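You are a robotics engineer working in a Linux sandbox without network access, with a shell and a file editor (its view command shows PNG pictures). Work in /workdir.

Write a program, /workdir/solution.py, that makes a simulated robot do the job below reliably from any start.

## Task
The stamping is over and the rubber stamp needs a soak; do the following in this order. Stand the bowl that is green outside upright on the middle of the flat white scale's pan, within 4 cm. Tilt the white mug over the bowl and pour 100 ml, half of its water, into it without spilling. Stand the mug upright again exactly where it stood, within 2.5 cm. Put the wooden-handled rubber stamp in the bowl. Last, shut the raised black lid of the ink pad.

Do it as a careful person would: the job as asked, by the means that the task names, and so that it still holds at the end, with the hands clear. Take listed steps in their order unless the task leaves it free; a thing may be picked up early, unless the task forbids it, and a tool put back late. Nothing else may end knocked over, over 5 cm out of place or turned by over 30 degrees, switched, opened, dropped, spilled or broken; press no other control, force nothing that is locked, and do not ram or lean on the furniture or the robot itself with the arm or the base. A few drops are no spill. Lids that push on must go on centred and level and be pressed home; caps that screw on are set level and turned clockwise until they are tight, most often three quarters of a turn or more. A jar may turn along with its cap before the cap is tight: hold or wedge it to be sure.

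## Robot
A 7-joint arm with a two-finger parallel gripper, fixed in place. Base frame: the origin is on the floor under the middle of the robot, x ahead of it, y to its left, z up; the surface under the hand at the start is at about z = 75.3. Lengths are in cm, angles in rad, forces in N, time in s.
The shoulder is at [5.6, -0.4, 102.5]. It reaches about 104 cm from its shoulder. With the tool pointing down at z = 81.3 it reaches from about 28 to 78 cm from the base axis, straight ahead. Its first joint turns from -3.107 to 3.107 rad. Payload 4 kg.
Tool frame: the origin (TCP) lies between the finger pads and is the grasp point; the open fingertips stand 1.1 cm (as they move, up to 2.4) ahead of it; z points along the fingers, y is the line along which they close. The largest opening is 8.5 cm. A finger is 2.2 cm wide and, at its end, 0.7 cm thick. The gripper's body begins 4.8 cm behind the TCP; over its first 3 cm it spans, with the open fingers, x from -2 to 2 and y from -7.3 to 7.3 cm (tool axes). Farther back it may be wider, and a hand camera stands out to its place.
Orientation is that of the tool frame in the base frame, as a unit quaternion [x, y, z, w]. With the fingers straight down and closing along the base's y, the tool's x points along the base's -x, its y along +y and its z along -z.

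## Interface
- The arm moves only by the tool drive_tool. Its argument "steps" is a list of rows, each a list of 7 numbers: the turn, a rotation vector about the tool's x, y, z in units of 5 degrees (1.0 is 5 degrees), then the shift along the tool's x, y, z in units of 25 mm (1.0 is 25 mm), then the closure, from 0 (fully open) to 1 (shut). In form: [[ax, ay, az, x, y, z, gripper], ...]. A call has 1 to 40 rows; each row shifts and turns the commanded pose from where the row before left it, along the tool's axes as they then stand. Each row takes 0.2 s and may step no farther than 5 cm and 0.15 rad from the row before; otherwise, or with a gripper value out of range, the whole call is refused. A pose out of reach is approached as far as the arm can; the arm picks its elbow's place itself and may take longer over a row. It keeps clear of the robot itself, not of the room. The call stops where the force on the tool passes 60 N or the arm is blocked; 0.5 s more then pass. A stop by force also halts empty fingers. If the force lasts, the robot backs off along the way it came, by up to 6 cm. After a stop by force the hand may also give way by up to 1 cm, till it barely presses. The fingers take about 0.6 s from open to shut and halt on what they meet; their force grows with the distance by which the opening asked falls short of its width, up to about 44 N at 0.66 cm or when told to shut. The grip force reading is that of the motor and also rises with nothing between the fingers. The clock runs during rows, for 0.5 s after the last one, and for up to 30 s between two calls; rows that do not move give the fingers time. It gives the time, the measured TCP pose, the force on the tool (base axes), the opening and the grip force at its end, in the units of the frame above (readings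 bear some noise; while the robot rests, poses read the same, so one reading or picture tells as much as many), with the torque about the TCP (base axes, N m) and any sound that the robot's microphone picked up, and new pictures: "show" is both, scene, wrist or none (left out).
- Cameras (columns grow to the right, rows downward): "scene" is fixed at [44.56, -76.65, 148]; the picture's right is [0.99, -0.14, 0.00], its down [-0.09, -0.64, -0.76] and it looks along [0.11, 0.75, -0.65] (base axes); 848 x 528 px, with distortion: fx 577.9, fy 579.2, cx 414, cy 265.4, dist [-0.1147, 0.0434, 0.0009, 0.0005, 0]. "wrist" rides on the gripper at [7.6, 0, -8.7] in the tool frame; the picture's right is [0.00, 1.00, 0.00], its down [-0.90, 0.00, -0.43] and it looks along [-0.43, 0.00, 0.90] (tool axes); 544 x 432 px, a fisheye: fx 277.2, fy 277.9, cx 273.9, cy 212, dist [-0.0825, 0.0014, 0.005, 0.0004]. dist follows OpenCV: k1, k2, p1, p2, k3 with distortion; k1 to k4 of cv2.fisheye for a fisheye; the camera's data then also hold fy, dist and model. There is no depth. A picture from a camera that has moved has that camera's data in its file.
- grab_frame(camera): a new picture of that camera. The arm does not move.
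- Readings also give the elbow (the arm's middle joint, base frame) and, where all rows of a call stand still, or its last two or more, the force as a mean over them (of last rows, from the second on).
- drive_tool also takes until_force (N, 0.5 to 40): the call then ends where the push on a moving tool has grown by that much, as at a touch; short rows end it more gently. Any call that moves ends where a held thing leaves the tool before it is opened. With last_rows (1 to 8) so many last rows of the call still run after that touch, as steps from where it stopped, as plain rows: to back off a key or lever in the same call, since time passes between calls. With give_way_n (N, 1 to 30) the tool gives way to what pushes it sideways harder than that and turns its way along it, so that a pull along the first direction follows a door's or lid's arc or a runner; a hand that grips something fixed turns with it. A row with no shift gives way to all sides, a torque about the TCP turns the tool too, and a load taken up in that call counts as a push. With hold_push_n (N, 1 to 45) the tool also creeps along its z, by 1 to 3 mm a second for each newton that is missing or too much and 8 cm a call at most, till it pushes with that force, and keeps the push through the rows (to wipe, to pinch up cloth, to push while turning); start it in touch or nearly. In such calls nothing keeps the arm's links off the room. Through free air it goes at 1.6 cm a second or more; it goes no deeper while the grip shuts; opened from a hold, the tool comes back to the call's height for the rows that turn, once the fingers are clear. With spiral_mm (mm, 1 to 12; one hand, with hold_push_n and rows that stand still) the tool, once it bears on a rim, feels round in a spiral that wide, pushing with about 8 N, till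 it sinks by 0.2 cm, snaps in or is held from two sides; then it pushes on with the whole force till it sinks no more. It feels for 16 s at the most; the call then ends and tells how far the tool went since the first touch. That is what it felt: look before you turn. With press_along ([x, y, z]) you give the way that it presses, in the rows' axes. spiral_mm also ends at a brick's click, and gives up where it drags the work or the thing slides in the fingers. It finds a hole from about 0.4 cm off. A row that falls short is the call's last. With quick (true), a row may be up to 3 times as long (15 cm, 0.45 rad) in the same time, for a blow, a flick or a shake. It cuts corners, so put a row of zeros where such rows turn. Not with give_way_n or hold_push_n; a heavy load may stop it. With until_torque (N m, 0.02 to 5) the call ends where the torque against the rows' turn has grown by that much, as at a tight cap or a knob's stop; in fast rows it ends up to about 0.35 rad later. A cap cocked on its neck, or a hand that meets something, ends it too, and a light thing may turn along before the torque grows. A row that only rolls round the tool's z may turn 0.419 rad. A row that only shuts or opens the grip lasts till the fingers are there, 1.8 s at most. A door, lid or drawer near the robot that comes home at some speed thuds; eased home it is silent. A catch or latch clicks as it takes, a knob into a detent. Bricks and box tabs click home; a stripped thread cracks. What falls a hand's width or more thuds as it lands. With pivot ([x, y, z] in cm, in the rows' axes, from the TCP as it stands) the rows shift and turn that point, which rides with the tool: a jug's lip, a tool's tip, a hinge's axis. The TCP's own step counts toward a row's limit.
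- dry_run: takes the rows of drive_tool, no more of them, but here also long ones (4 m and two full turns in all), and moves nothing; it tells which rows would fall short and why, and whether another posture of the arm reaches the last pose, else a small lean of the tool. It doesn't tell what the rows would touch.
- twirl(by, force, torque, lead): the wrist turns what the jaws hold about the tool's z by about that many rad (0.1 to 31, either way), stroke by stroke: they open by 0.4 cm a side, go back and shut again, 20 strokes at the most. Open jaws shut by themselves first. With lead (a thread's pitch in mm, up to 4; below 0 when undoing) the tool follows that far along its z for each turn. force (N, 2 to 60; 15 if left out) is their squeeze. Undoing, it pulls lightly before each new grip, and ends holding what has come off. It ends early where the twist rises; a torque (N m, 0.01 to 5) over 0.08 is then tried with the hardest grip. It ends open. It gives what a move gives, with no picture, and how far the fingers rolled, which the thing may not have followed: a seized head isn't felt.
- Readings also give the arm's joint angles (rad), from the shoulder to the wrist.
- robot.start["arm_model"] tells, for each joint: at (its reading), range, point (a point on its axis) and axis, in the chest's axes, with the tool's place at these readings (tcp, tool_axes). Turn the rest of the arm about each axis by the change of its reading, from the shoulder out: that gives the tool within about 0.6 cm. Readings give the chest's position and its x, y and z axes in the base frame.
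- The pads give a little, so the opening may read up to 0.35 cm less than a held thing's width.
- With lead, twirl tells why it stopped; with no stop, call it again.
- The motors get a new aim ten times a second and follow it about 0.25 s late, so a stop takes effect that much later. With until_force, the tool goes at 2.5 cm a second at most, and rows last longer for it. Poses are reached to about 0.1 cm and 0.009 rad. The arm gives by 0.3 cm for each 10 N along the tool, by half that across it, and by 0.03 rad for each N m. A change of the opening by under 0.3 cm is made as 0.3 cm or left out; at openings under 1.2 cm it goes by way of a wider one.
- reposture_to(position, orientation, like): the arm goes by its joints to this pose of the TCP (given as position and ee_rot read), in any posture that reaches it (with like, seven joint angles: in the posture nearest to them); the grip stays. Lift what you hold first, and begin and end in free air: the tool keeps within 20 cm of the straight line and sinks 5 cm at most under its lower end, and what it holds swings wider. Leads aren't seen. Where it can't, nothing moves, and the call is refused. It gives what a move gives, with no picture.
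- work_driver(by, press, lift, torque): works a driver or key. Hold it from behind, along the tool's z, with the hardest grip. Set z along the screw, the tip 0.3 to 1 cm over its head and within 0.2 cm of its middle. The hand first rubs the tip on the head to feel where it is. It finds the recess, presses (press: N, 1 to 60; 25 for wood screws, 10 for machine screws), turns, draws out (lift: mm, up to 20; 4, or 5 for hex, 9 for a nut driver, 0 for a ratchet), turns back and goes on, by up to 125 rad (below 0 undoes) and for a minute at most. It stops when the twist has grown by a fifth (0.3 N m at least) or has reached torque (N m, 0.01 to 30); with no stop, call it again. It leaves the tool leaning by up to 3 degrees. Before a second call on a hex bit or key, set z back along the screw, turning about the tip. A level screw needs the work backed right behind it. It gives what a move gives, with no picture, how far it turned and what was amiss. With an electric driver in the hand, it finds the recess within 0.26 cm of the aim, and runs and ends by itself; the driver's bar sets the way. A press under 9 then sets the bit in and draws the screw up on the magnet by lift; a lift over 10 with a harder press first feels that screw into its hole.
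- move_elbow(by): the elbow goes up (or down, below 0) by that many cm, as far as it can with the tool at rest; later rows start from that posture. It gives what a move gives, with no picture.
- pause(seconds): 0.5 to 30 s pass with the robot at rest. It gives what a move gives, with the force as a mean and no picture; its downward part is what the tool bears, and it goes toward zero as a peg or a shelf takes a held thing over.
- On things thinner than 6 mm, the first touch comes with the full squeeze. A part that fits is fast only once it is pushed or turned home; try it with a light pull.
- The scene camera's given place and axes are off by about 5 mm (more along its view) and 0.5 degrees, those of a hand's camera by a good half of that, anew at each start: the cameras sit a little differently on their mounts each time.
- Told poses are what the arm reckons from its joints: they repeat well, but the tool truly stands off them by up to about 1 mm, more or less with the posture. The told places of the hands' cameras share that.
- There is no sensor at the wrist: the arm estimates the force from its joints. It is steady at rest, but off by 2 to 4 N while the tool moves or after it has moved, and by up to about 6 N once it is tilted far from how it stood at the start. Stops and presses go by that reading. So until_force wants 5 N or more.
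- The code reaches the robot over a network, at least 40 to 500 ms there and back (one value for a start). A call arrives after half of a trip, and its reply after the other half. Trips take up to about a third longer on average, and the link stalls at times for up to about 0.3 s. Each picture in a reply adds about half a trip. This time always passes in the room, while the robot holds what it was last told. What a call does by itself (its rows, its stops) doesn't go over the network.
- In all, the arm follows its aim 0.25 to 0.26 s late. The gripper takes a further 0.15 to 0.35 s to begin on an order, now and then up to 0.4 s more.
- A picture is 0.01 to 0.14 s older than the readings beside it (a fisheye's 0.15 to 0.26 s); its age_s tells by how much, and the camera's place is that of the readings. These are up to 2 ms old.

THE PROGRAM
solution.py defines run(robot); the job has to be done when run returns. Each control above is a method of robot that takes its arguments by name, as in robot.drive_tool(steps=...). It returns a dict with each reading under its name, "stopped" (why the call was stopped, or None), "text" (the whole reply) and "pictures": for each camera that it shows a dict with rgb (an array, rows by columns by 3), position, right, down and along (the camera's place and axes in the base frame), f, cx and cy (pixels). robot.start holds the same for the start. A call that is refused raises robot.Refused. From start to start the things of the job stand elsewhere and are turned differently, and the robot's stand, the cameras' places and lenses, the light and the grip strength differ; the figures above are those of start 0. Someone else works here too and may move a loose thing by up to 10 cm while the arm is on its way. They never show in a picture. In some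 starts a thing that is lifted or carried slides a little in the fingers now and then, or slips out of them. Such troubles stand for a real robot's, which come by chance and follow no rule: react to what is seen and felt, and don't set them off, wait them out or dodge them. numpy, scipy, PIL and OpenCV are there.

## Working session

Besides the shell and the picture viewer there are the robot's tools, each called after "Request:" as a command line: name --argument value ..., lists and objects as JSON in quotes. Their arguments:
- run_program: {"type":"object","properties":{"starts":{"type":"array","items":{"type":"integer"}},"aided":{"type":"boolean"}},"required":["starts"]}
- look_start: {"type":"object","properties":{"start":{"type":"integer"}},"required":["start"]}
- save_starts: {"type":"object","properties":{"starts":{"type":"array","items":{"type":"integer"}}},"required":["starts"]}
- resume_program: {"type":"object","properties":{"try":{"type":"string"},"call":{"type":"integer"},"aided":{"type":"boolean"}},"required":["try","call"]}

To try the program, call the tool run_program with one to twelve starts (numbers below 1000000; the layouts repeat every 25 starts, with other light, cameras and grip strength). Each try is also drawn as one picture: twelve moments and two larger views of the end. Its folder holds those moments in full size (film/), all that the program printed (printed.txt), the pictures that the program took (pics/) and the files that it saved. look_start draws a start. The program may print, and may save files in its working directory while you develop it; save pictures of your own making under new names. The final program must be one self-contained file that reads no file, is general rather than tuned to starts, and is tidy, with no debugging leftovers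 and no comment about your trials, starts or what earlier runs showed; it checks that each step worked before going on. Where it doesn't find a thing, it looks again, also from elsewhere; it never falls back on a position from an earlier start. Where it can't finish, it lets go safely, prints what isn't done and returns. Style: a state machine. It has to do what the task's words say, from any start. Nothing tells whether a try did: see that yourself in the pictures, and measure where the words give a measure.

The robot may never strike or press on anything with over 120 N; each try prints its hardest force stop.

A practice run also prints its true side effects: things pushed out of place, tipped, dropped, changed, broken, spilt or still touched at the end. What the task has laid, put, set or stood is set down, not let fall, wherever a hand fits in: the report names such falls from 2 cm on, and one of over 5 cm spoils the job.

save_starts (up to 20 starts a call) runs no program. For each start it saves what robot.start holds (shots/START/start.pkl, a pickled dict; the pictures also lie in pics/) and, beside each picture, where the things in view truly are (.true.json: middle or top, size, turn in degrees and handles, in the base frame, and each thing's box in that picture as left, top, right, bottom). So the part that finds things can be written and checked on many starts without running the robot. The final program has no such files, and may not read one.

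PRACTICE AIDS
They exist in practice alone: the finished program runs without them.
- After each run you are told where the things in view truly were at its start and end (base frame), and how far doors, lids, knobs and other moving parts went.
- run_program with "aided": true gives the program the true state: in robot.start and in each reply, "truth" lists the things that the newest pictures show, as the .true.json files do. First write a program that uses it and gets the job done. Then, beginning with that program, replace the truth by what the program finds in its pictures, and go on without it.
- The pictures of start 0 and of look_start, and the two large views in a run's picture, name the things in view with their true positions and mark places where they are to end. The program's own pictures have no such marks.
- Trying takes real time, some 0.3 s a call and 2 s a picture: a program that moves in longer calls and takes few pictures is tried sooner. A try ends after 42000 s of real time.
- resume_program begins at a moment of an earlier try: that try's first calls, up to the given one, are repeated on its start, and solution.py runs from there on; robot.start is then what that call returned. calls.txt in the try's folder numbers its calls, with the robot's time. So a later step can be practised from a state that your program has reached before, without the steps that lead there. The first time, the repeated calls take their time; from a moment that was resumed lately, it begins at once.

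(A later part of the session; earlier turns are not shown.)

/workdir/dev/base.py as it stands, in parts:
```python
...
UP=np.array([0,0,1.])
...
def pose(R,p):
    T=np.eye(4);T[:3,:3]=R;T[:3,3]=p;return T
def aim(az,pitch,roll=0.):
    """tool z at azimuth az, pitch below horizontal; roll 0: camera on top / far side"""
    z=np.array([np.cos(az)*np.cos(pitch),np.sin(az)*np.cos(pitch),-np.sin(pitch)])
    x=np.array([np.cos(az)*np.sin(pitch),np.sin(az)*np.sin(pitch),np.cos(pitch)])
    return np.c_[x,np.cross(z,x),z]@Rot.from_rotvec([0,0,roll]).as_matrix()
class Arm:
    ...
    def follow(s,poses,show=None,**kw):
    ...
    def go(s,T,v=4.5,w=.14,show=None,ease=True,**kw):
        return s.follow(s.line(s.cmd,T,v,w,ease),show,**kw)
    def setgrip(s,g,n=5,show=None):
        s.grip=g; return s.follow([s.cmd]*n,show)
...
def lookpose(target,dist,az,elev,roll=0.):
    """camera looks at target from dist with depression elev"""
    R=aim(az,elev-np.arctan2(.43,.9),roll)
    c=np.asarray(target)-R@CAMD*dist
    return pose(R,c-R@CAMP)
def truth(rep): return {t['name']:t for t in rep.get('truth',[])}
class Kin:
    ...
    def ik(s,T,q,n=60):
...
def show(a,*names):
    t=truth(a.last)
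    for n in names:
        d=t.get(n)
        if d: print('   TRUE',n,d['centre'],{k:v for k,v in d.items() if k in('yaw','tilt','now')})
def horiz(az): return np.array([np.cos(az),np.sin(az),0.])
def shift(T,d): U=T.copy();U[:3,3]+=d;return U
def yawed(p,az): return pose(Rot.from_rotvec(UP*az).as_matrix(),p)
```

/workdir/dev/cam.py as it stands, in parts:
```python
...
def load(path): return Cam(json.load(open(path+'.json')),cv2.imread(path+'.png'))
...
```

View /workdir/tmp/a.png

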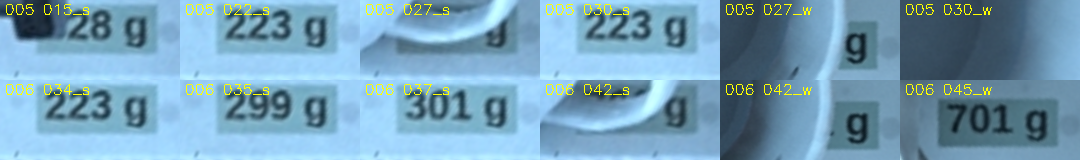

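View /workdir/tmp/b.png

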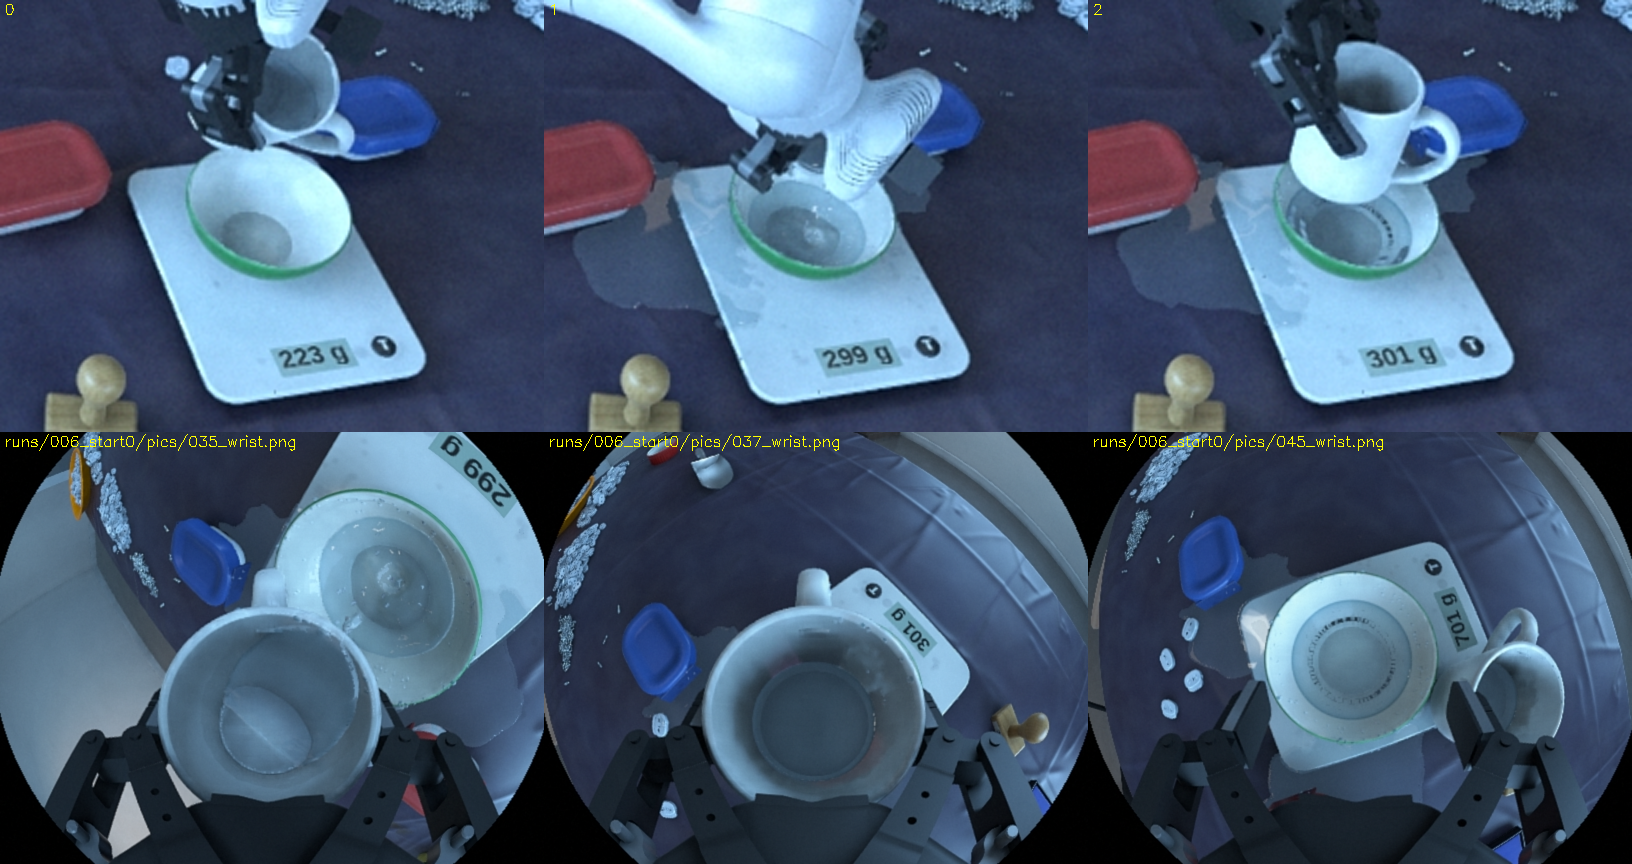

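```bash
cd /workdir; ls -la --time-style=full-iso runs/ runs/006_start0 runs/006_start0/film | cut -c25-; cat runs/006_start0/calls.txt | tail -14; ls -la --time-style=full-iso solution.py dev
```

```text
 4096 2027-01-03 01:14:44.783128066 +0000 .
 4096 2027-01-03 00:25:02.831261982 +0000 ..
 4096 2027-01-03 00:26:45.687257363 +0000 003_start0
 4096 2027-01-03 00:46:58.191202911 +0000 004_start0
 4096 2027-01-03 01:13:45.071130747 +0000 005_start0
 4096 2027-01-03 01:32:53.223079185 +0000 006_start0



    4096 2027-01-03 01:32:53.223079185 +0000 .
    4096 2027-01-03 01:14:44.783128066 +0000 ..
     730 1970-01-01 00:00:00.000000000 +0000 calls.txt
    4096 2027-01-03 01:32:53.195079186 +0000 film
 1514530 1970-01-01 00:00:00.000000000 +0000 film.png
    4096 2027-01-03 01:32:36.427472700 +0000 pics
    1205 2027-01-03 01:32:36.443079939 +0000 printed.txt
    5224 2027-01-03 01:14:44.790297050 +0000 solution.py



   4096 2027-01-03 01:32:53.195079186 +0000 .
   4096 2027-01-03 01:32:53.223079185 +0000 ..
 265241 1970-01-01 00:00:00.000000000 +0000 00_0s.png
 248286 1970-01-01 00:00:00.000000000 +0000 01_8s.png
 253667 1970-01-01 00:00:00.000000000 +0000 02_21s.png
 252361 1970-01-01 00:00:00.000000000 +0000 03_28s.png
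 251191 1970-01-01 00:00:00.000000000 +0000 04_43s.png
 257206 1970-01-01 00:00:00.000000000 +0000 05_52s.png
 269050 1970-01-01 00:00:00.000000000 +0000 06_68s.png
 268534 1970-01-01 00:00:00.000000000 +0000 07_75s.png
 270790 1970-01-01 00:00:00.000000000 +0000 08_86s.png
 256465 1970-01-01 00:00:00.000000000 +0000 09_93s.png
 257150 1970-01-01 00:00:00.000000000 +0000 10_106s.png
 269786 1970-01-01 00:00:00.000000000 +0000 11_106s.png
22 65.3 s drive_tool
23 68.4 s drive_tool
24 71.5 s drive_tool
25 74.9 s drive_tool
26 79.6 s drive_tool
27 82.6 s drive_tool
28 86.3 s drive_tool
29 88.9 s drive_tool
30 90.7 s drive_tool
31 92.9 s drive_tool
32 99.0 s drive_tool
33 102.0 s drive_tool
34 103.7 s drive_tool
35 105.5 s drive_tool
-rw-r--r-- 1 agent agent 5224 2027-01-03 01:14:18.255587729 +0000 solution.py

dev:
total 36
drwxr-xr-x 2 agent agent 4096 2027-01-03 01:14:18.245995558 +0000 .
drwxr-xr-x 8 agent agent 4096 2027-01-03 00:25:02.831261982 +0000 ..
-rw-r--r-- 1 agent agent 4040 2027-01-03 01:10:28.155263745 +0000 base.py
-rw-r--r-- 1 agent agent 1722 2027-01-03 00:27:14.947256049 +0000 cam.py
-rw-r--r-- 1 agent agent  948 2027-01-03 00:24:29.239263491 +0000 exp1.py
-rw-r--r-- 1 agent agent 4098 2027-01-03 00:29:08.275250959 +0000 exp2.py
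-rw-r--r-- 1 agent agent 1780 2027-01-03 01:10:28.159945008 +0000 exp3.py
-rw-r--r-- 1 agent agent 1104 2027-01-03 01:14:18.247129258 +0000 exp4.py
```

Request:
save_starts --starts '[25,45,70,95,120,145,170,195]'

```text
shots/25: start.pkl, pics/000_scene.true.json, pics/000_wrist.true.json
shots/45: start.pkl, pics/000_scene.true.json, pics/000_wrist.true.json
shots/70: start.pkl, pics/000_scene.true.json, pics/000_wrist.true.json
shots/95: start.pkl, pics/000_scene.true.json, pics/000_wrist.true.json
shots/120: start.pkl, pics/000_scene.true.json, pics/000_wrist.true.json
shots/145: start.pkl, pics/000_scene.true.json, pics/000_wrist.true.json
shots/170: start.pkl, pics/000_scene.true.json, pics/000_wrist.true.json
shots/195: start.pkl, pics/000_scene.true.json, pics/000_wrist.true.json
```

```bash
cd /workdir
python3 - <<'E'
import json,pickle
for s in (0,25,20,45,70,95,120,145,170,195):
    st=pickle.load(open(f'/workdir/shots/{s}/start.pkl','rb'))
    T={t['name']:t for t in json.load(open(f'/workdir/shots/{s}/pics/000_scene.true.json'))['things']}
    p=st['pictures']
    print(s,st['position'],p['scene']['position'],p['scene']['f'],p['wrist']['f'],T['mug']['centre'],T['rubber stamp']['centre'])
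E
```

```text
0 [33.2, -31.85, 104.33] [ 44.56 -76.65 148.  ] 577.9 277.2 [62.1, -4.5, 79.7] [65.8, -36.9, 78.9]
25 [44.9, 9.79, 108.24] [ -1.49 -54.13 136.46] 649.8 277.2 [62.1, -4.5, 79.7] [65.8, -36.9, 78.9]
20 [46.63, -27.93, 107.02] [120.15 -36.94 152.72] 587.8 277.2 [52.7, -9.2, 79.7] [58.3, -60.2, 78.9]
45 [21.99, -40.4, 107.41] [ 89.58 -66.65 165.56] 547.1 277.2 [52.7, -9.2, 79.7] [58.3, -60.2, 78.9]
70 [43.01, 16.23, 107.5] [ 92.78 -89.16 136.64] 571.3 277.2 [52.7, -9.2, 79.7] [58.3, -60.2, 78.9]
95 [37.7, -0.32, 113.18] [ 97.88  21.87 154.23] 461.9 277.2 [52.7, -9.2, 79.7] [58.3, -60.2, 78.9]
120 [33.67, -31.3, 108.31] [122.75   7.97 138.14] 550.7 277.2 [52.7, -9.2, 79.7] [58.3, -60.2, 78.9]
145 [43.1, 16.11, 111.23] [ 81.47  24.23 164.46] 448.4 277.2 [52.7, -9.2, 79.7] [58.3, -60.2, 78.9]
170 [42.53, -17.53, 111.71] [ 56.2  -93.53 153.14] 496.5 277.2 [52.7, -9.2, 79.7] [58.3, -60.2, 78.9]
195 [40.21, 17.18, 113.25] [  8.02 -76.16 151.63] 561.8 277.2 [52.7, -9.2, 79.7] [58.3, -60.2, 78.9]
```

```bash
cd /workdir && cat > dev/exp5.py <<'E'
VAR={587.8:('pinch',0,1.,3.),550.7:('pinch',0,1.,7.),461.9:('body',-60,1.,3.),547.1:('body',-30,1.,5.)}
def mugpose(a,tr):
    m=truth(a.last).get('mug') or tr['mug'];c=np.array(m['centre'])-1.9*horiz(np.radians(m['yaw']));c[2]=m['foot_top_z'][0];return c
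def run(robot):
    a=Arm(robot); r=np.radians; K=Kin(robot.start); tr=truth(robot.start)
    kind,psi,OFF,rate=VAR[round(robot.start['pictures']['scene']['f'],1)];print(kind,psi,OFF,rate);GAP=.8
    a.go(shift(a.cmd,UP*8))
    T=pose(aim(0,r(65),0),[60,-10,105])
    q,e=K.ik(T,[-.4,.3,0,1.5,0,1.2,0])
    a.last=robot.reposture_to(position=T[:3,3].tolist(),orientation=Rot.from_matrix(T[:3,:3]).as_quat().tolist(),like=q.tolist());a.cmd=T
    a.follow([T],show='wrist');tr.update(truth(a.last))
    b=np.array(tr['weighing bowl']['centre']);b[2]=75
    al=r(18);be=r(30);u=horiz(r(-100));t=np.cross(UP,u)
    n=u*np.cos(al)-UP*np.sin(al);d=-u*np.sin(al)-UP*np.cos(al)
    z=d*np.cos(be)+t*np.sin(be);y=n;R=np.c_[np.cross(y,z),y,z]
    G=pose(R,b+u*6.1+UP*5.1)
    a.grip=.5
    a.go(shift(G,-z*7),show='wrist');show(a,'weighing bowl')
    b=np.array(truth(a.last)['weighing bowl']['centre']);b[2]=75;G=pose(R,b+u*6.1+UP*5.1)
    a.go(shift(G,-z*7));a.go(G,v=2)
    a.setgrip(1.,6)
    a.go(shift(G,UP*6),v=1.5,show='wrist');show(a,'weighing bowl')
    p=np.array(tr['table scale pan']['top'])
    M=yawed(p,r(-35))@pose(np.eye(3),-b)@G
    a.go(shift(M,UP*4.2),v=2.5,show='wrist');show(a,'weighing bowl')
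    a.go(shift(M,UP*1.),v=1)
    a.go(shift(M,-UP*1.5),v=.2,ease=False,until_force=6)
    a.setgrip(.6,6)
    a.go(shift(a.cmd,-M[:3,2]*7),v=1.5,show='wrist');show(a,'weighing bowl')
    b=np.array(truth(a.last)['weighing bowl']['centre']);b[2]=76.8
    a.go(shift(a.cmd,UP*8))
    def grasp(c,az):
        f=horiz(az)
        if kind=='body': return pose(aim(az,r(45)),c+UP*7.2),-f*7,0.,horiz(az+r(psi))
        u=horiz(az+r(90));return pose(aim(az,r(55)),c+u*3.5-f*.5+UP*9.4),UP*5,.7,-u
    def pick(c,az):
        G,back,g,lip=grasp(c,az);a.grip=g
        a.go(shift(G,back+UP*9),show='wrist');show(a,'mug')
        c=mugpose(a,tr);G,back,g,lip=grasp(c,az)
        a.go(shift(G,back+UP*9));a.go(shift(G,back));a.go(G,v=1);a.setgrip(1.,6)
        a.go(shift(G,UP*7),v=1,show='wrist');show(a,'mug');return G,c,lip
    def weigh(show_last):
        c=p+[-6.8,-8.9,0];W,back,g,_=grasp(c,r(-40))
        a.go(shift(W,UP*7),v=2.5,w=.08);a.go(shift(W,UP*1),v=1.5);a.go(shift(W,-UP*1.5),v=.2,ease=False,until_force=7)
        a.setgrip(g,6);a.go(shift(a.cmd,back),v=1);a.go(shift(a.cmd,UP*10))
        a.go(lookpose(p+[1.5,-8,0],25,r(-20),r(88)));a.setgrip(g,5,'both');show(a,'mug','weighing bowl');return c
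    pick(mugpose(a,tr),r(-7));c=weigh(0)
    G,c,lip=pick(c,r(-40))
    L=pose(np.c_[lip,np.cross(UP,lip),UP],c+UP*9.5+lip*3.9)
    LG=np.linalg.inv(L)@G
    l=horiz(r(-105))
    def at(th):
        R=np.c_[l,np.cross(UP,l),UP]@Rot.from_rotvec([0,th,0]).as_matrix()
        return pose(R,b+l*OFF+UP*(5.+GAP+min(9.5*np.cos(th),(6.2+OFF)/max(np.tan(th),1e-3))))@LG
    a.go(at(0),v=2.5,w=.08)
    a.follow([at(r(x)) for x in np.linspace(0,36,14)[1:]],show='wrist');show(a,'mug')
    for lo,hi in ((36,53),(53,64)):
        a.follow([at(r(x)) for x in np.linspace(lo,hi,int((hi-lo)/rate*5)+1)[1:]],show='both');show(a,'mug')
    a.follow([at(r(x)) for x in np.linspace(64,0,14)[1:]]);show(a,'mug')
    a.follow([a.cmd]*6,show='both')
    weigh(1)
E
cat dev/base.py dev/exp5.py > solution.py
```

```text
(no output)
```

Request:
run_program --starts '[20,120,95,45]' --aided true

```text
start 20: the program ran to its end; ended at 118 s after 48 calls; force stops 0; side effects: none; picture: runs/008_start20/film.png
truly, at the start (base frame, cm): weighing bowl middle [72.0, 0.0, 77.5], turned 180.0 degrees; table scale pan top [78.0, -29.7, 76.8], turned 0.0 degrees; mug middle [52.7, -9.2, 79.7], turned 173.0 degrees; rubber stamp middle [58.3, -60.2, 78.9], turned -170.0 degrees; ink pad lid middle [45.4, -32.9, 79.6], turned to 100.0 degrees (shut 0.0, open 180.0); lid middle [61.0, -21.0, 78.6], turned -172.0 degrees; ink pad middle [45.7, -38.2, 75.8], turned 4.0 degrees; batch card middle [45.5, -18.5, 75.1], turned -2.0 degrees; sponge middle [33.0, -7.0, 76.6]; flask cup middle [28.0, -62.0, 94.2], turned 180.0 degrees; table scale middle [78.0, -31.5, 75.9], turned 0.0 degrees; marker pen middle [37.8, 3.0, 75.9], turned 105.0 degrees
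truly, at the end (base frame, cm): weighing bowl middle [78.5, -29.7, 79.3], turned 143.0 degrees; table scale pan top [78.0, -29.7, 76.8], turned 0.0 degrees; mug middle [70.0, -37.3, 81.5], turned 141.0 degrees; rubber stamp middle [58.3, -60.2, 78.9], turned -170.0 degrees; table scale middle [78.0, -31.5, 75.9], turned 0.0 degrees; table scale tare button middle [83.5, -40.1, 76.9], slid to -0.0 (shut 0.0, open 0.2); lid middle [61.0, -21.0, 78.6], turned -172.0 degrees; lid middle [93.0, -18.5, 78.1], turned -175.0 degrees; fitted cord lock slider middle [80.7, -12.7, 75.3], slid to -0.0 (shut 0.0, open 0.3); finished cord lock middle [81.5, -12.5, 75.3], turned -80.0 degrees; finished cord lock middle [87.0, -13.5, 75.3], turned 140.0 degrees; fitted cord lock slider middle [87.5, -12.9, 75.3], slid to -0.0 (shut 0.0, open 0.3); finished cord lock middle [85.0, -9.0, 75.3], turned -160.0 degrees; finished cord lock middle [79.5, -7.5, 75.3], turned -115.0 degrees; fitted cord lock slider middle [78.7, -7.2, 75.3], slid to -0.0 (shut 0.0, open 0.3); fitted cord lock slider middle [84.7, -8.3, 75.3], slid to -0.0 (shut 0.0, open 0.3)
truly, parts that move: ink pad lid turns from 0 (shut) to 180 (open) degrees: 100 at the start, 100 to 100 on the way, 100 at the end; fitted cord lock slider slides from 0 (shut) to 3 (open) mm: -0 at the start, -0 to -0 on the way, -0 at the end; table scale tare button slides from 0 (shut) to 2 (open) mm: -0 at the start, -0 to -0 on the way, -0 at the end
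73.07, -35.55, 93.08] F [-0.8, 1.1, -5.6] w 0.8
t 54.6 [73.08, -35.52, 87.16] F [-0.7, 0.1, -5.8] w 0.8
STOPPED stopped in row 7: the force on the tool changed by as much as was asked; the commanded pose now lies on the row's line, as far along as the tool got
t 56.8 [73.07, -35.54, 86.49] F [0.1, 0.6, -3.0] w 0.8
t 59.1 [73.08, -35.54, 86.48] F [-1.1, 0.9, -1.0] w 2.57
t 61.4 [73.06, -35.55, 91.54] F [-0.6, 1.3, -1.8] w 2.57
t 62.9 [73.03, -35.55, 101.54] F [0.6, 1.2, -1.9] w 2.57
t 64.4 [76.08, -36.44, 90.57] F [-0.7, 0.0, -1.0] w 2.57
t 66.2 [76.07, -36.45, 90.58] F [-0.7, 0.0, -1.3] w 2.57
   TRUE mug [69.9, -37.4, 81.5] {'yaw': 141.0, 'tilt': 0}
   TRUE weighing bowl [78.5, -29.7, 79.3] {'yaw': 143.0, 'tilt': 0}
t 67.9 [73.02, -35.52, 100.22] F [-0.8, 2.0, -1.3] w 2.57
   TRUE mug [69.9, -37.4, 81.5] {'yaw': 141.0, 'tilt': 0}
t 68.9 [73.25, -35.64, 100.23] F [-0.3, 1.5, -1.3] w 2.57
t 70.3 [73.2, -35.58, 91.2] F [0.2, 2.0, -0.7] w 2.57
t 72.8 [73.21, -35.56, 86.22] F [0.1, 0.7, -0.9] w 2.57
t 75.1 [73.2, -35.6, 86.22] F [0.0, -0.2, 0.0] w 0.83
t 78.0 [73.25, -35.63, 93.26] F [-0.4, 0.6, -7.0] w 0.83
   TRUE mug [70.0, -37.4, 88.5] {'yaw': 141.0, 'tilt': 1}
t 80.9 [79.67, -23.41, 91.97] F [-0.6, -0.2, -6.0] w 0.83
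t 84.2 [79.32, -24.72, 94.58] F [-1.2, -0.2, -5.2] w 0.83
   TRUE mug [78.0, -24.4, 88.7] {'yaw': 165.0, 'tilt': 36}
t 90.6 [79.08, -26.22, 93.83] F [-0.2, 0.4, -6.1] w 0.83
   TRUE mug [78.2, -24.2, 88.2] {'yaw': 165.0, 'tilt': 54}
t 95.1 [78.71, -27.37, 92.68] F [-0.4, -0.6, -4.6] w 0.83
   TRUE mug [78.2, -24.4, 87.5] {'yaw': 165.0, 'tilt': 65}
t 98.6 [79.85, -23.4, 91.93] F [-0.5, 0.7, -3.7] w 0.83
   TRUE mug [77.6, -26.3, 87.2] {'yaw': 166.0, 'tilt': 1}
t 100.5 [79.84, -23.43, 91.98] F [-1.5, 0.9, -5.7] w 0.83
t 103.2 [73.17, -35.62, 93.12] F [0.4, 1.0, -3.6] w 0.83
t 105.1 [73.14, -35.59, 87.19] F [0.1, 0.8, -4.7] w 0.83
STOPPED stopped in row 9: the force on the tool changed by as much as was asked; the commanded pose now lies on the row's line, as far along as the tool got
t 107.7 [73.17, -35.5, 86.27] F [0.1, 1.0, -2.4] w 0.83
t 110.0 [73.17, -35.5, 86.26] F [-1.7, 1.5, -1.4] w 2.52
t 112.3 [73.16, -35.53, 91.28] F [0.0, 1.4, -0.2] w 2.52
t 114.0 [73.14, -35.6, 101.33] F [-0.3, 0.9, -1.3] w 2.52
t 115.7 [76.15, -36.58, 90.54] F [-1.4, 0.1, -0.2] w 2.52
t 117.4 [76.12, -36.57, 90.54] F [-0.9, 0.3, 0.3] w 2.52
   TRUE mug [70.0, -37.3, 81.5] {'yaw': 141.0, 'tilt': 0}
   TRUE weighing bowl [78.5, -29.7, 79.3] {'yaw': 143.0, 'tilt': 0}

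start 120: the program ran to its end; ended at 125 s after 48 calls; force stops 0; side effects: none; picture: runs/008_start120/film.png
truly, at the start (base frame, cm): weighing bowl middle [72.0, 0.0, 77.5], turned 180.0 degrees; table scale pan top [78.0, -29.7, 76.8], turned 0.0 degrees; mug middle [52.7, -9.2, 79.7], turned 173.0 degrees; rubber stamp middle [58.3, -60.2, 78.9], turned -170.0 degrees; ink pad lid middle [45.4, -32.9, 79.6], turned to 100.0 degrees (shut 0.0, open 180.0); flask cup middle [28.0, -62.0, 94.2], turned 180.0 degrees; ink pad middle [45.7, -38.2, 75.8], turned 4.0 degrees; batch card middle [45.5, -18.5, 75.1], turned -2.0 degrees; vacuum flask middle [28.0, -62.0, 85.4], turned 180.0 degrees; sponge middle [33.0, -7.0, 76.6]; lid middle [61.0, -21.0, 78.6], turned -172.0 degrees; sample box middle [61.0, -21.0, 76.9], turned -172.0 degrees
truly, at the end (base frame, cm): weighing bowl middle [78.0, 3.5, 77.5], turned -179.0 degrees; table scale pan top [78.0, -29.7, 76.8], turned 0.0 degrees; mug middle [70.4, -37.8, 81.5], turned 144.0 degrees; rubber stamp middle [58.3, -60.2, 78.9], turned -170.0 degrees; ink pad lid middle [45.4, -32.9, 79.6], turned to 100.0 degrees (shut 0.0, open 180.0); table scale middle [78.0, -31.5, 75.9], turned 0.0 degrees; table scale tare button middle [83.5, -40.1, 76.9], slid to -0.0 (shut 0.0, open 0.2); lid middle [61.0, -21.0, 78.6], turned -172.0 degrees; sample box middle [61.0, -21.0, 76.9], turned -172.0 degrees; lid middle [93.0, -18.5, 78.1], turned -175.0 degrees; fitted cord lock slider middle [80.7, -12.7, 75.3], slid to -0.0 (shut 0.0, open 0.3); finished cord lock middle [81.5, -12.5, 75.3], turned -80.0 degrees; finished cord lock middle [87.0, -13.5, 75.3], turned 140.0 degrees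; fitted cord lock slider middle [87.5, -12.9, 75.3], slid to -0.0 (shut 0.0, open 0.3); finished cord lock middle [85.0, -9.0, 75.3], turned -160.0 degrees; finished cord lock middle [79.5, -7.5, 75.3], turned -115.0 degrees
truly, parts that move: ink pad lid turns from 0 (shut) to 180 (open) degrees: 100 at the start, 100 to 100 on the way, 100 at the end; fitted cord lock slider slides from 0 (shut) to 3 (open) mm: -0 at the start, -0 to -0 on the way, -0 at the end; table scale tare button slides from 0 (shut) to 2 (open) mm: -0 at the start, -0 to -0 on the way, -0 at the end
 86.7] {'yaw': 173.0, 'tilt': 0}
t 53.2 [73.05, -35.59, 93.18] F [-1.5, 1.7, -6.0] w 0.83
t 55.3 [73.05, -35.56, 87.13] F [-0.7, 2.4, -4.6] w 0.83
STOPPED stopped in row 9: the force on the tool changed by as much as was asked; the commanded pose now lies on the row's line, as far along as the tool got
t 57.8 [73.08, -35.58, 86.21] F [-0.1, 2.9, -2.4] w 0.83
t 60.1 [73.07, -35.59, 86.21] F [-0.1, 3.0, -0.6] w 2.59
t 62.4 [72.99, -35.63, 91.25] F [-0.4, 1.6, 0.5] w 2.59
t 63.9 [72.89, -35.67, 101.24] F [-0.2, 0.8, -0.8] w 2.59
t 65.7 [76.02, -36.52, 90.59] F [-0.4, 0.6, -0.6] w 2.59
t 67.4 [75.99, -36.52, 90.6] F [-0.9, 0.7, -0.9] w 2.59
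   TRUE mug [69.9, -37.4, 81.5] {'yaw': 140.0, 'tilt': 0}
   TRUE weighing bowl [78.0, 3.5, 77.5] {'yaw': -179.0, 'tilt': 0}
t 69.1 [72.93, -35.63, 100.23] F [0.2, 1.9, -1.3] w 2.59
   TRUE mug [69.9, -37.4, 81.5] {'yaw': 140.0, 'tilt': 0}
t 70.1 [73.11, -35.69, 100.21] F [0.4, 2.9, -1.7] w 2.59
t 72.1 [73.18, -35.62, 91.27] F [0.9, 1.0, 0.6] w 2.59
t 74.4 [73.21, -35.6, 86.25] F [-0.9, 0.8, 1.2] w 2.59
t 77.5 [73.18, -35.61, 86.27] F [-0.5, -1.1, 2.8] w 0.83
t 80.4 [73.16, -35.61, 93.1] F [0.0, 1.7, -4.8] w 0.83
   TRUE mug [70.0, -37.4, 88.3] {'yaw': 141.0, 'tilt': 1}
t 87.6 [78.86, 9.82, 92.15] F [1.8, 1.8, -5.7] w 0.8
t 90.9 [78.46, 8.54, 94.71] F [0.9, 3.5, -6.1] w 0.8
   TRUE mug [77.5, 8.8, 88.6] {'yaw': 164.0, 'tilt': 37}
t 94.1 [78.16, 7.02, 94.1] F [2.3, 3.3, -3.9] w 0.8
   TRUE mug [77.7, 9.0, 88.3] {'yaw': 163.0, 'tilt': 54}
t 97.2 [77.82, 5.91, 92.84] F [2.3, 3.2, -3.0] w 0.8
   TRUE mug [77.6, 8.9, 87.5] {'yaw': 162.0, 'tilt': 65}
t 101.5 [78.85, 9.73, 92.1] F [0.0, 2.4, -3.3] w 0.8
   TRUE mug [77.0, 6.6, 87.1] {'yaw': 166.0, 'tilt': 4}
t 103.4 [78.86, 9.76, 92.12] F [0.1, 2.4, -3.5] w 0.8
t 110.0 [72.99, -35.7, 93.12] F [-0.2, 1.1, -2.5] w 0.8
t 112.7 [73.05, -35.58, 87.21] F [0.0, 1.3, -3.4] w 0.8
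STOPPED stopped in row 7: the force on the tool changed by as much as was asked; the commanded pose now lies on the row's line, as far along as the tool got
t 114.8 [73.08, -35.57, 86.66] F [0.2, 1.4, -0.6] w 0.8
t 117.0 [73.08, -35.58, 86.65] F [-0.8, 1.5, 0.8] w 2.56
t 120.0 [73.04, -35.6, 91.57] F [-0.4, 0.9, 0.3] w 2.56
t 121.5 [72.99, -35.67, 101.56] F [-0.3, 1.3, 1.8] w 2.56
t 123.0 [76.11, -36.43, 90.39] F [0.7, 0.6, 0.5] w 2.56
t 124.7 [76.08, -36.43, 90.41] F [0.7, 0.3, 0.3] w 2.56
   TRUE mug [70.4, -37.8, 81.5] {'yaw': 144.0, 'tilt': 0}
   TRUE weighing bowl [78.0, 3.5, 77.5] {'yaw': -179.0, 'tilt': 0}

start 95: the program ran to its end; ended at 134 s after 48 calls; force stops 0; side effects: none; picture: runs/008_start95/film.png
truly, at the start (base frame, cm): weighing bowl middle [72.0, 0.0, 77.5], turned 180.0 degrees; table scale pan top [78.0, -29.7, 76.8], turned 0.0 degrees; mug middle [52.7, -9.2, 79.7], turned 173.0 degrees; rubber stamp middle [58.3, -60.2, 78.9], turned -170.0 degrees; ink pad lid middle [45.4, -32.9, 79.6], turned to 100.0 degrees (shut 0.0, open 180.0); sponge middle [33.0, -7.0, 76.6]; marker pen middle [37.8, 3.0, 75.9], turned 105.0 degrees; marker cap middle [32.8, 1.6, 75.9], turned 105.0 degrees; batch card middle [45.5, -18.5, 75.1], turned -2.0 degrees
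truly, at the end (base frame, cm): weighing bowl middle [78.5, -29.9, 79.3], turned 142.0 degrees; table scale pan top [78.0, -29.7, 76.8], turned 0.0 degrees; mug middle [52.7, -9.2, 79.7], turned 173.0 degrees; rubber stamp middle [58.3, -60.2, 78.9], turned -170.0 degrees; ink pad lid middle [45.4, -32.9, 79.6], turned to 100.0 degrees (shut 0.0, open 180.0); table scale middle [78.0, -31.5, 75.9], turned 0.0 degrees; table scale tare button middle [83.5, -40.1, 76.9], slid to -0.0 (shut 0.0, open 0.2); lid middle [61.0, -21.0, 78.6], turned -172.0 degrees; lid middle [93.0, -18.5, 78.1], turned -175.0 degrees; fitted cord lock slider middle [80.7, -12.7, 75.3], slid to -0.0 (shut 0.0, open 0.3); finished cord lock middle [81.5, -12.5, 75.3], turned -80.0 degrees; finished cord lock middle [87.0, -13.5, 75.3], turned 140.0 degrees; fitted cord lock slider middle [87.5, -12.9, 75.3], slid to -0.0 (shut 0.0, open 0.3); finished cord lock middle [85.0, -9.0, 75.3], turned -160.0 degrees; finished cord lock middle [79.5, -7.5, 75.3], turned -115.0 degrees; fitted cord lock slider middle [78.7, -7.2, 75.3], slid to -0.0 (shut 0.0, open 0.3)
truly, parts that move: ink pad lid turns from 0 (shut) to 180 (open) degrees: 100 at the start, 100 to 100 on the way, 100 at the end; fitted cord lock slider slides from 0 (shut) to 3 (open) mm: -0 at the start, -0 to -0 on the way, -0 at the end; table scale tare button slides from 0 (shut) to 2 (open) mm: -0 at the start, -0 to -0 on the way, -0 at the end
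, 79.7] {'yaw': 173.0, 'tilt': 0}
t 41.0 [47.8, -8.39, 91.32] F [0.0, 1.4, 1.0] w 8.52
t 42.3 [47.75, -8.41, 90.98] F [-0.2, 1.3, 0.0] w 8.52
t 45.2 [54.8, -9.28, 90.91] F [-0.3, -0.4, 0.0] w 8.52
t 48.1 [54.79, -9.28, 90.93] F [-0.1, -0.6, -0.1] w 0.0
t 51.0 [54.88, -9.27, 98.0] F [-1.2, -0.3, 0.0] w 0.0
   TRUE mug [52.7, -9.2, 79.7] {'yaw': 173.0, 'tilt': 0}
t 56.1 [71.37, -38.53, 99.63] F [1.4, 2.2, 2.7] w 0.0
t 58.0 [71.22, -38.53, 93.57] F [1.1, 3.1, 0.5] w 0.0
t 61.3 [71.25, -38.51, 91.11] F [1.6, 1.0, 1.3] w 0.0
t 64.0 [71.23, -38.53, 91.12] F [1.5, 1.1, 1.2] w 8.52
t 66.9 [65.89, -33.95, 91.18] F [1.6, 1.1, 0.1] w 8.52
t 68.4 [65.98, -33.95, 101.17] F [0.8, 1.2, -0.3] w 8.52
t 71.0 [76.21, -36.41, 99.16] F [0.3, 1.2, 0.6] w 8.52
t 72.8 [76.22, -36.4, 99.15] F [0.2, 1.2, 0.5] w 8.52
   TRUE mug [52.7, -9.2, 79.7] {'yaw': 173.0, 'tilt': 0}
   TRUE weighing bowl [78.5, -29.9, 79.3] {'yaw': 142.0, 'tilt': 0}
t 75.6 [66.07, -34.01, 101.53] F [1.1, 1.9, 0.3] w 8.52
   TRUE mug [52.7, -9.2, 79.7] {'yaw': 173.0, 'tilt': 0}
t 78.8 [49.52, -4.79, 99.88] F [1.2, 1.8, 0.5] w 8.52
t 80.9 [49.39, -4.78, 91.03] F [-0.5, 1.0, 0.7] w 8.52
t 84.6 [54.71, -9.29, 90.86] F [1.9, 1.9, -0.2] w 8.52
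t 87.3 [54.71, -9.29, 90.85] F [2.0, 1.8, -0.3] w 0.0
t 90.2 [54.85, -9.3, 97.9] F [0.5, 0.7, -1.0] w 0.0
   TRUE mug [52.7, -9.2, 79.7] {'yaw': 173.0, 'tilt': 0}
t 94.8 [79.45, -27.01, 98.21] F [1.8, 2.1, 0.9] w 0.0
t 98.2 [79.59, -26.45, 99.21] F [-0.6, 0.0, -0.4] w 0.0
   TRUE mug [52.7, -9.2, 79.7] {'yaw': 173.0, 'tilt': 0}
t 104.6 [79.47, -26.73, 98.24] F [-0.7, 0.4, 0.1] w 0.0
   TRUE mug [52.7, -9.2, 79.7] {'yaw': 173.0, 'tilt': 0}
t 109.2 [79.36, -27.13, 97.1] F [-1.3, 0.0, 0.3] w 0.0
   TRUE mug [52.7, -9.2, 79.7] {'yaw': 173.0, 'tilt': 0}
t 112.8 [79.48, -26.97, 98.33] F [0.7, 0.7, 0.8] w 0.0
   TRUE mug [52.7, -9.2, 79.7] {'yaw': 173.0, 'tilt': 0}
t 114.7 [79.48, -26.97, 98.32] F [0.8, 1.1, 0.9] w 0.0
t 117.4 [71.38, -38.43, 99.68] F [0.6, 1.2, 0.8] w 0.0
t 119.3 [71.26, -38.49, 93.58] F [1.8, 1.2, 1.1] w 0.0
t 122.6 [71.27, -38.51, 91.08] F [1.1, 0.6, 1.1] w 0.0
t 125.3 [71.25, -38.53, 91.08] F [1.0, 0.8, 1.2] w 8.48
t 128.2 [65.94, -33.95, 91.12] F [1.5, 0.9, 0.7] w 8.48
t 129.9 [66.05, -33.93, 101.12] F [1.8, 2.5, 1.6] w 8.48
t 132.0 [76.31, -36.43, 99.08] F [-0.1, 1.0, 0.5] w 8.48
t 133.7 [76.28, -36.39, 99.08] F [-0.4, 1.3, -0.3] w 8.48
   TRUE mug [52.7, -9.2, 79.7] {'yaw': 173.0, 'tilt': 0}
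   TRUE weighing bowl [78.5, -29.9, 79.3] {'yaw': 142.0, 'tilt': 0}

start 45: the program ran to its end; ended at 118 s after 48 calls; force stops 0; side effects: none; picture: runs/008_start45/film.png
truly, at the start (base frame, cm): weighing bowl middle [72.0, 0.0, 77.5], turned 180.0 degrees; table scale pan top [78.0, -29.7, 76.8], turned 0.0 degrees; mug middle [52.7, -9.2, 79.7], turned 173.0 degrees; rubber stamp middle [58.3, -60.2, 78.9], turned -170.0 degrees; ink pad lid middle [45.4, -32.9, 79.6], turned to 100.0 degrees (shut 0.0, open 180.0); flask cup middle [28.0, -62.0, 94.2], turned 180.0 degrees; vacuum flask middle [28.0, -62.0, 85.4], turned 180.0 degrees; ink pad middle [45.8, -38.1, 75.8], turned 4.0 degrees
truly, at the end (base frame, cm): weighing bowl middle [78.5, -29.7, 79.3], turned 143.0 degrees; table scale pan top [78.0, -29.7, 76.8], turned 0.0 degrees; mug middle [52.7, -9.2, 79.7], turned 173.0 degrees; rubber stamp middle [58.3, -60.2, 78.9], turned -170.0 degrees; ink pad lid middle [45.4, -32.9, 79.6], turned to 100.0 degrees (shut 0.0, open 180.0); table scale middle [78.0, -31.5, 75.9], turned 0.0 degrees; table scale tare button middle [83.5, -40.1, 76.9], slid to -0.0 (shut 0.0, open 0.2); lid middle [61.0, -21.0, 78.6], turned -172.0 degrees; lid middle [93.0, -18.5, 78.1], turned -175.0 degrees; fitted cord lock slider middle [80.7, -12.6, 75.3], slid to -0.0 (shut 0.0, open 0.3); finished cord lock middle [81.5, -12.5, 75.3], turned -80.0 degrees; finished cord lock middle [87.0, -13.5, 75.3], turned 140.0 degrees; fitted cord lock slider middle [87.5, -12.9, 75.3], slid to -0.0 (shut 0.0, open 0.3); finished cord lock middle [85.0, -9.0, 75.3], turned -160.0 degrees; finished cord lock middle [79.5, -7.5, 75.3],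 turned -115.0 degrees; fitted cord lock slider middle [78.7, -7.1, 75.3], slid to -0.0 (shut 0.0, open 0.3)
truly, parts that move: ink pad lid turns from 0 (shut) to 180 (open) degrees: 100 at the start, 100 to 100 on the way, 100 at the end; fitted cord lock slider slides from 0 (shut) to 3 (open) mm: -0 at the start, -0 to -0 on the way, -0 at the end; table scale tare button slides from 0 (shut) to 2 (open) mm: -0 at the start, -0 to -0 on the way, -0 at the end
8.51
   TRUE mug [52.7, -9.2, 79.7] {'yaw': 173.0, 'tilt': 0}
t 35.7 [47.74, -8.45, 91.34] F [-1.0, -1.1, 0.2] w 8.51
t 36.9 [47.79, -8.5, 91.08] F [-0.8, -0.3, -0.3] w 8.51
t 39.6 [54.68, -9.4, 91.03] F [-1.2, -0.3, 1.2] w 8.51
t 42.2 [54.69, -9.39, 91.02] F [-1.3, -0.6, 1.1] w 0.0
t 45.0 [54.79, -9.3, 98.06] F [0.3, 0.8, 0.7] w 0.0
   TRUE mug [52.7, -9.2, 79.7] {'yaw': 173.0, 'tilt': 0}
t 50.1 [71.33, -38.53, 99.66] F [-0.5, -0.9, 0.3] w 0.0
t 51.8 [71.32, -38.48, 93.66] F [-0.7, -0.6, 1.2] w 0.0
t 55.0 [71.25, -38.53, 91.08] F [-0.1, -0.4, 0.9] w 0.0
t 57.6 [71.25, -38.54, 91.11] F [-0.1, -0.5, 1.0] w 8.51
t 60.4 [65.97, -34.03, 91.25] F [-0.8, -1.8, 0.8] w 8.51
t 61.8 [65.99, -34.05, 101.21] F [-0.4, -0.6, 0.4] w 8.51
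t 63.7 [76.26, -36.34, 99.12] F [-1.3, -0.7, 1.4] w 8.51
t 65.2 [76.24, -36.39, 99.16] F [-1.6, 0.1, 1.6] w 8.51
   TRUE mug [52.7, -9.2, 79.7] {'yaw': 173.0, 'tilt': 0}
   TRUE weighing bowl [78.5, -29.7, 79.3] {'yaw': 143.0, 'tilt': 0}
t 67.2 [65.96, -34.06, 101.69] F [0.5, -0.2, 0.8] w 8.51
t 70.2 [49.46, -4.81, 100.05] F [0.3, -1.4, 0.5] w 8.51
t 71.4 [49.38, -4.8, 90.94] F [-1.4, -1.4, 0.9] w 8.51
t 74.2 [54.72, -9.37, 90.94] F [-0.9, -1.3, 0.2] w 8.51
t 76.8 [54.73, -9.39, 90.94] F [-1.0, -1.3, 0.2] w 0.0
t 79.5 [54.77, -9.45, 98.0] F [-0.9, -0.1, 0.3] w 0.0
   TRUE mug [52.7, -9.2, 79.7] {'yaw': 173.0, 'tilt': 0}
t 84.1 [79.41, -26.89, 98.34] F [-1.1, -1.5, 1.0] w 0.0
t 87.3 [79.59, -26.3, 99.32] F [0.5, -0.3, 1.2] w 0.0
   TRUE mug [52.7, -9.2, 79.7] {'yaw': 173.0, 'tilt': 0}
t 91.5 [79.51, -26.58, 98.34] F [-0.1, 0.3, 2.0] w 0.0
   TRUE mug [52.7, -9.2, 79.7] {'yaw': 173.0, 'tilt': 0}
t 94.4 [79.34, -27.0, 97.17] F [-0.9, 0.4, 1.0] w 0.0
   TRUE mug [52.7, -9.2, 79.7] {'yaw': 173.0, 'tilt': 0}
t 97.6 [79.42, -26.89, 98.4] F [-1.0, -1.2, 0.6] w 0.0
   TRUE mug [52.7, -9.2, 79.7] {'yaw': 173.0, 'tilt': 0}
t 99.4 [79.42, -26.88, 98.39] F [-1.9, -1.1, 0.3] w 0.0
t 102.5 [71.35, -38.57, 99.64] F [0.3, -0.1, 0.9] w 0.0
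t 104.2 [71.3, -38.57, 93.59] F [-0.2, -1.9, 0.0] w 0.0
t 107.4 [71.3, -38.54, 91.05] F [-1.6, -0.9, 0.9] w 0.0
t 110.0 [71.26, -38.55, 91.08] F [-1.2, -1.0, 0.9] w 8.51
t 112.7 [65.97, -34.05, 91.19] F [0.0, -1.0, 1.4] w 8.51
t 114.1 [65.97, -34.14, 101.16] F [0.0, -1.5, 0.6] w 8.51
t 116.0 [76.29, -36.43, 99.01] F [-0.1, -1.0, 0.0] w 8.51
t 117.6 [76.31, -36.47, 99.06] F [0.1, -1.1, 1.0] w 8.51
   TRUE mug [52.7, -9.2, 79.7] {'yaw': 173.0, 'tilt': 0}
   TRUE weighing bowl [78.5, -29.7, 79.3] {'yaw': 143.0, 'tilt': 0}
```

```bash
cd /workdir; ls -la --time-style=full-iso runs | cut -c30-; head -32 runs/008_start95/printed.txt | cut -c1-120; echo; head -22 runs/008_start120/printed.txt | cut -c1-120;  grep -A3 -B3 "weighing bowl" runs/008_start20/printed.txt | head -20 | cut -c1-120
```

```text
6 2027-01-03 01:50:49.115030868 +0000 .
6 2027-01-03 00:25:02.831261982 +0000 ..
6 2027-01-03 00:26:45.687257363 +0000 003_start0
6 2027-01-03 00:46:58.191202911 +0000 004_start0
6 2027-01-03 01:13:45.071130747 +0000 005_start0
6 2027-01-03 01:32:53.223079185 +0000 006_start0
6 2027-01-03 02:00:13.747005511 +0000 008_start120
6 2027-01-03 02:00:23.767005061 +0000 008_start20
6 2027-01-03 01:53:57.347022415 +0000 008_start45
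6 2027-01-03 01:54:17.091021528 +0000 008_start95
body -60 1.0 3.0
t 1.2 [37.63, -0.31, 121.21] F [0.5, 1.2, 0.3] w 8.52
t 11.2 [59.97, -9.95, 105.04] F [-0.8, 0.0, -0.1] w 8.52
t 13.5 [67.16, -7.3, 85.9] F [-2.2, 0.3, 0.0] w 4.2
   TRUE weighing bowl [72.0, 0.0, 77.5] {'yaw': 180.0, 'tilt': 0}
t 14.5 [67.17, -7.27, 85.89] F [-2.3, 0.5, -0.1] w 4.2
t 16.4 [70.96, -5.93, 80.05] F [-1.1, 0.6, -0.9] w 4.2
t 18.6 [70.95, -6.04, 80.02] F [-0.9, 0.7, -0.9] w 1.08
t 20.6 [70.96, -5.97, 86.15] F [0.0, 0.2, -2.7] w 1.08
   TRUE weighing bowl [72.5, 0.0, 84.0] {'yaw': 175.0, 'tilt': 4}
t 25.6 [73.67, -34.01, 86.07] F [0.1, 1.1, -1.3] w 1.08
   TRUE weighing bowl [78.4, -30.0, 84.0] {'yaw': 140.0, 'tilt': 5}
t 27.4 [73.68, -33.98, 82.89] F [0.5, 0.9, -1.5] w 1.08
STOPPED stopped in row 11: the force on the tool changed by as much as was asked; the commanded pose now lies on the row
t 30.3 [73.71, -34.04, 81.58] F [1.0, 1.6, 0.9] w 1.08
t 33.4 [73.72, -33.98, 81.51] F [0.9, 1.2, 1.3] w 3.4
t 35.5 [69.93, -32.83, 87.26] F [0.3, 2.0, -0.7] w 3.4
   TRUE weighing bowl [78.5, -29.9, 79.3] {'yaw': 142.0, 'tilt': 0}
t 37.0 [69.97, -32.85, 95.37] F [-0.3, 0.6, 0.8] w 3.4
t 40.0 [47.78, -8.44, 91.24] F [0.1, 1.1, 1.1] w 8.52
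   TRUE mug [52.7, -9.2, 79.7] {'yaw': 173.0, 'tilt': 0}
t 41.0 [47.8, -8.39, 91.32] F [0.0, 1.4, 1.0] w 8.52
t 42.3 [47.75, -8.41, 90.98] F [-0.2, 1.3, 0.0] w 8.52
t 45.2 [54.8, -9.28, 90.91] F [-0.3, -0.4, 0.0] w 8.52
t 48.1 [54.79, -9.28, 90.93] F [-0.1, -0.6, -0.1] w 0.0
t 51.0 [54.88, -9.27, 98.0] F [-1.2, -0.3, 0.0] w 0.0
   TRUE mug [52.7, -9.2, 79.7] {'yaw': 173.0, 'tilt': 0}
t 56.1 [71.37, -38.53, 99.63] F [1.4, 2.2, 2.7] w 0.0
t 58.0 [71.22, -38.53, 93.57] F [1.1, 3.1, 0.5] w 0.0
t 61.3 [71.25, -38.51, 91.11] F [1.6, 1.0, 1.3] w 0.0
t 64.0 [71.23, -38.53, 91.12] F [1.5, 1.1, 1.2] w 8.52
t 66.9 [65.89, -33.95, 91.18] F [1.6, 1.1, 0.1] w 8.52

pinch 0 1.0 7.0
t 1.2 [33.64, -31.23, 116.32] F [-1.4, 1.3, -1.9] w 8.51
t 10.5 [60.0, -10.0, 105.05] F [2.2, 1.3, -0.6] w 8.51
t 12.7 [67.2, -7.26, 85.85] F [-1.4, 2.9, -0.4] w 4.29
   TRUE weighing bowl [72.0, 0.0, 77.5] {'yaw': 180.0, 'tilt': 0}
t 13.7 [67.19, -7.25, 85.89] F [-1.6, 3.2, -0.3] w 4.29
t 15.6 [70.96, -5.96, 80.09] F [0.1, 2.1, 0.4] w 4.29
t 18.0 [70.93, -5.99, 80.1] F [0.0, 2.4, 0.5] w 0.0
t 19.9 [70.97, -6.02, 86.13] F [-0.7, 2.9, -0.2] w 0.0
   TRUE weighing bowl [78.0, 3.5, 77.5] {'yaw': -179.0, 'tilt': 0}
t 24.1 [73.68, -34.06, 86.09] F [-0.1, 2.8, -0.2] w 0.0
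   TRUE weighing bowl [78.0, 3.5, 77.5] {'yaw': -179.0, 'tilt': 0}
t 25.9 [73.63, -34.02, 82.84] F [0.5, 1.8, -0.1] w 0.0
t 29.1 [73.67, -34.07, 80.35] F [0.9, 1.2, -1.7] w 0.0
t 31.5 [73.66, -34.05, 80.35] F [0.8, 1.3, -1.6] w 3.39
t 33.6 [69.87, -32.9, 86.16] F [-0.8, 1.8, -0.5] w 3.39
   TRUE weighing bowl [78.0, 3.5, 77.5] {'yaw': -179.0, 'tilt': 0}
t 35.0 [69.88, -32.85, 94.22] F [-1.7, 3.3, -0.4] w 3.39
t 37.9 [54.5, -5.93, 98.4] F [-0.4, 2.6, 0.3] w 2.59
   TRUE mug [52.7, -9.2, 79.7] {'yaw': 173.0, 'tilt': 0}
t 38.9 [54.49, -5.92, 98.42] F [-0.1, 2.5, 0.4] w 2.59
t 40.2 [54.5, -5.83, 89.34] F [-0.4, 2.8, 0.1] w 2.59
t 1.2 [46.6, -27.85, 115.02] F [-0.1, 0.0, -0.2] w 8.52
t 10.8 [59.99, -10.01, 104.99] F [-0.2, -1.0, -1.1] w 8.52
t 13.0 [67.11, -7.32, 85.84] F [-1.0, -0.9, 0.7] w 4.32
   TRUE weighing bowl [72.0, 0.0, 77.5] {'yaw': 180.0, 'tilt': 0}
t 14.0 [67.11, -7.31, 85.89] F [-0.8, -1.1, 0.6] w 4.32
t 15.9 [70.99, -5.96, 80.07] F [-1.2, -0.4, -0.6] w 4.32
t 18.2 [70.99, -5.98, 80.05] F [-0.4, 0.2, 0.2] w 1.09
t 20.1 [70.92, -5.98, 86.15] F [-1.2, 0.0, -3.6] w 1.09
   TRUE weighing bowl [72.5, 0.2, 84.0] {'yaw': 175.0, 'tilt': 5}
t 24.3 [73.66, -34.04, 86.01] F [-0.8, 1.5, -3.4] w 1.09
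   TRUE weighing bowl [78.4, -29.9, 83.8] {'yaw': 140.0, 'tilt': 5}
t 26.1 [73.69, -33.95, 82.85] F [-1.0, 0.3, -3.5] w 1.09
STOPPED stopped in row 10: the force on the tool changed by as much as was asked; the commanded pose now lies on the row
t 28.9 [73.73, -34.06, 81.65] F [-0.9, 1.2, -0.6] w 1.09
t 31.2 [73.64, -34.0, 81.68] F [-1.0, 0.3, -0.8] w 3.4
t 33.3 [69.88, -32.81, 87.46] F [0.2, 0.5, -0.9] w 3.4
   TRUE weighing bowl [78.5, -29.7, 79.3] {'yaw': 143.0, 'tilt': 0}
t 34.7 [70.03, -32.81, 95.43] F [0.3, -0.1, -0.7] w 3.4
t 37.6 [54.7, -5.83, 98.65] F [0.1, 0.4, -0.7] w 2.6
   TRUE mug [52.7, -9.2, 79.7] {'yaw': 173.0, 'tilt': 0}
```

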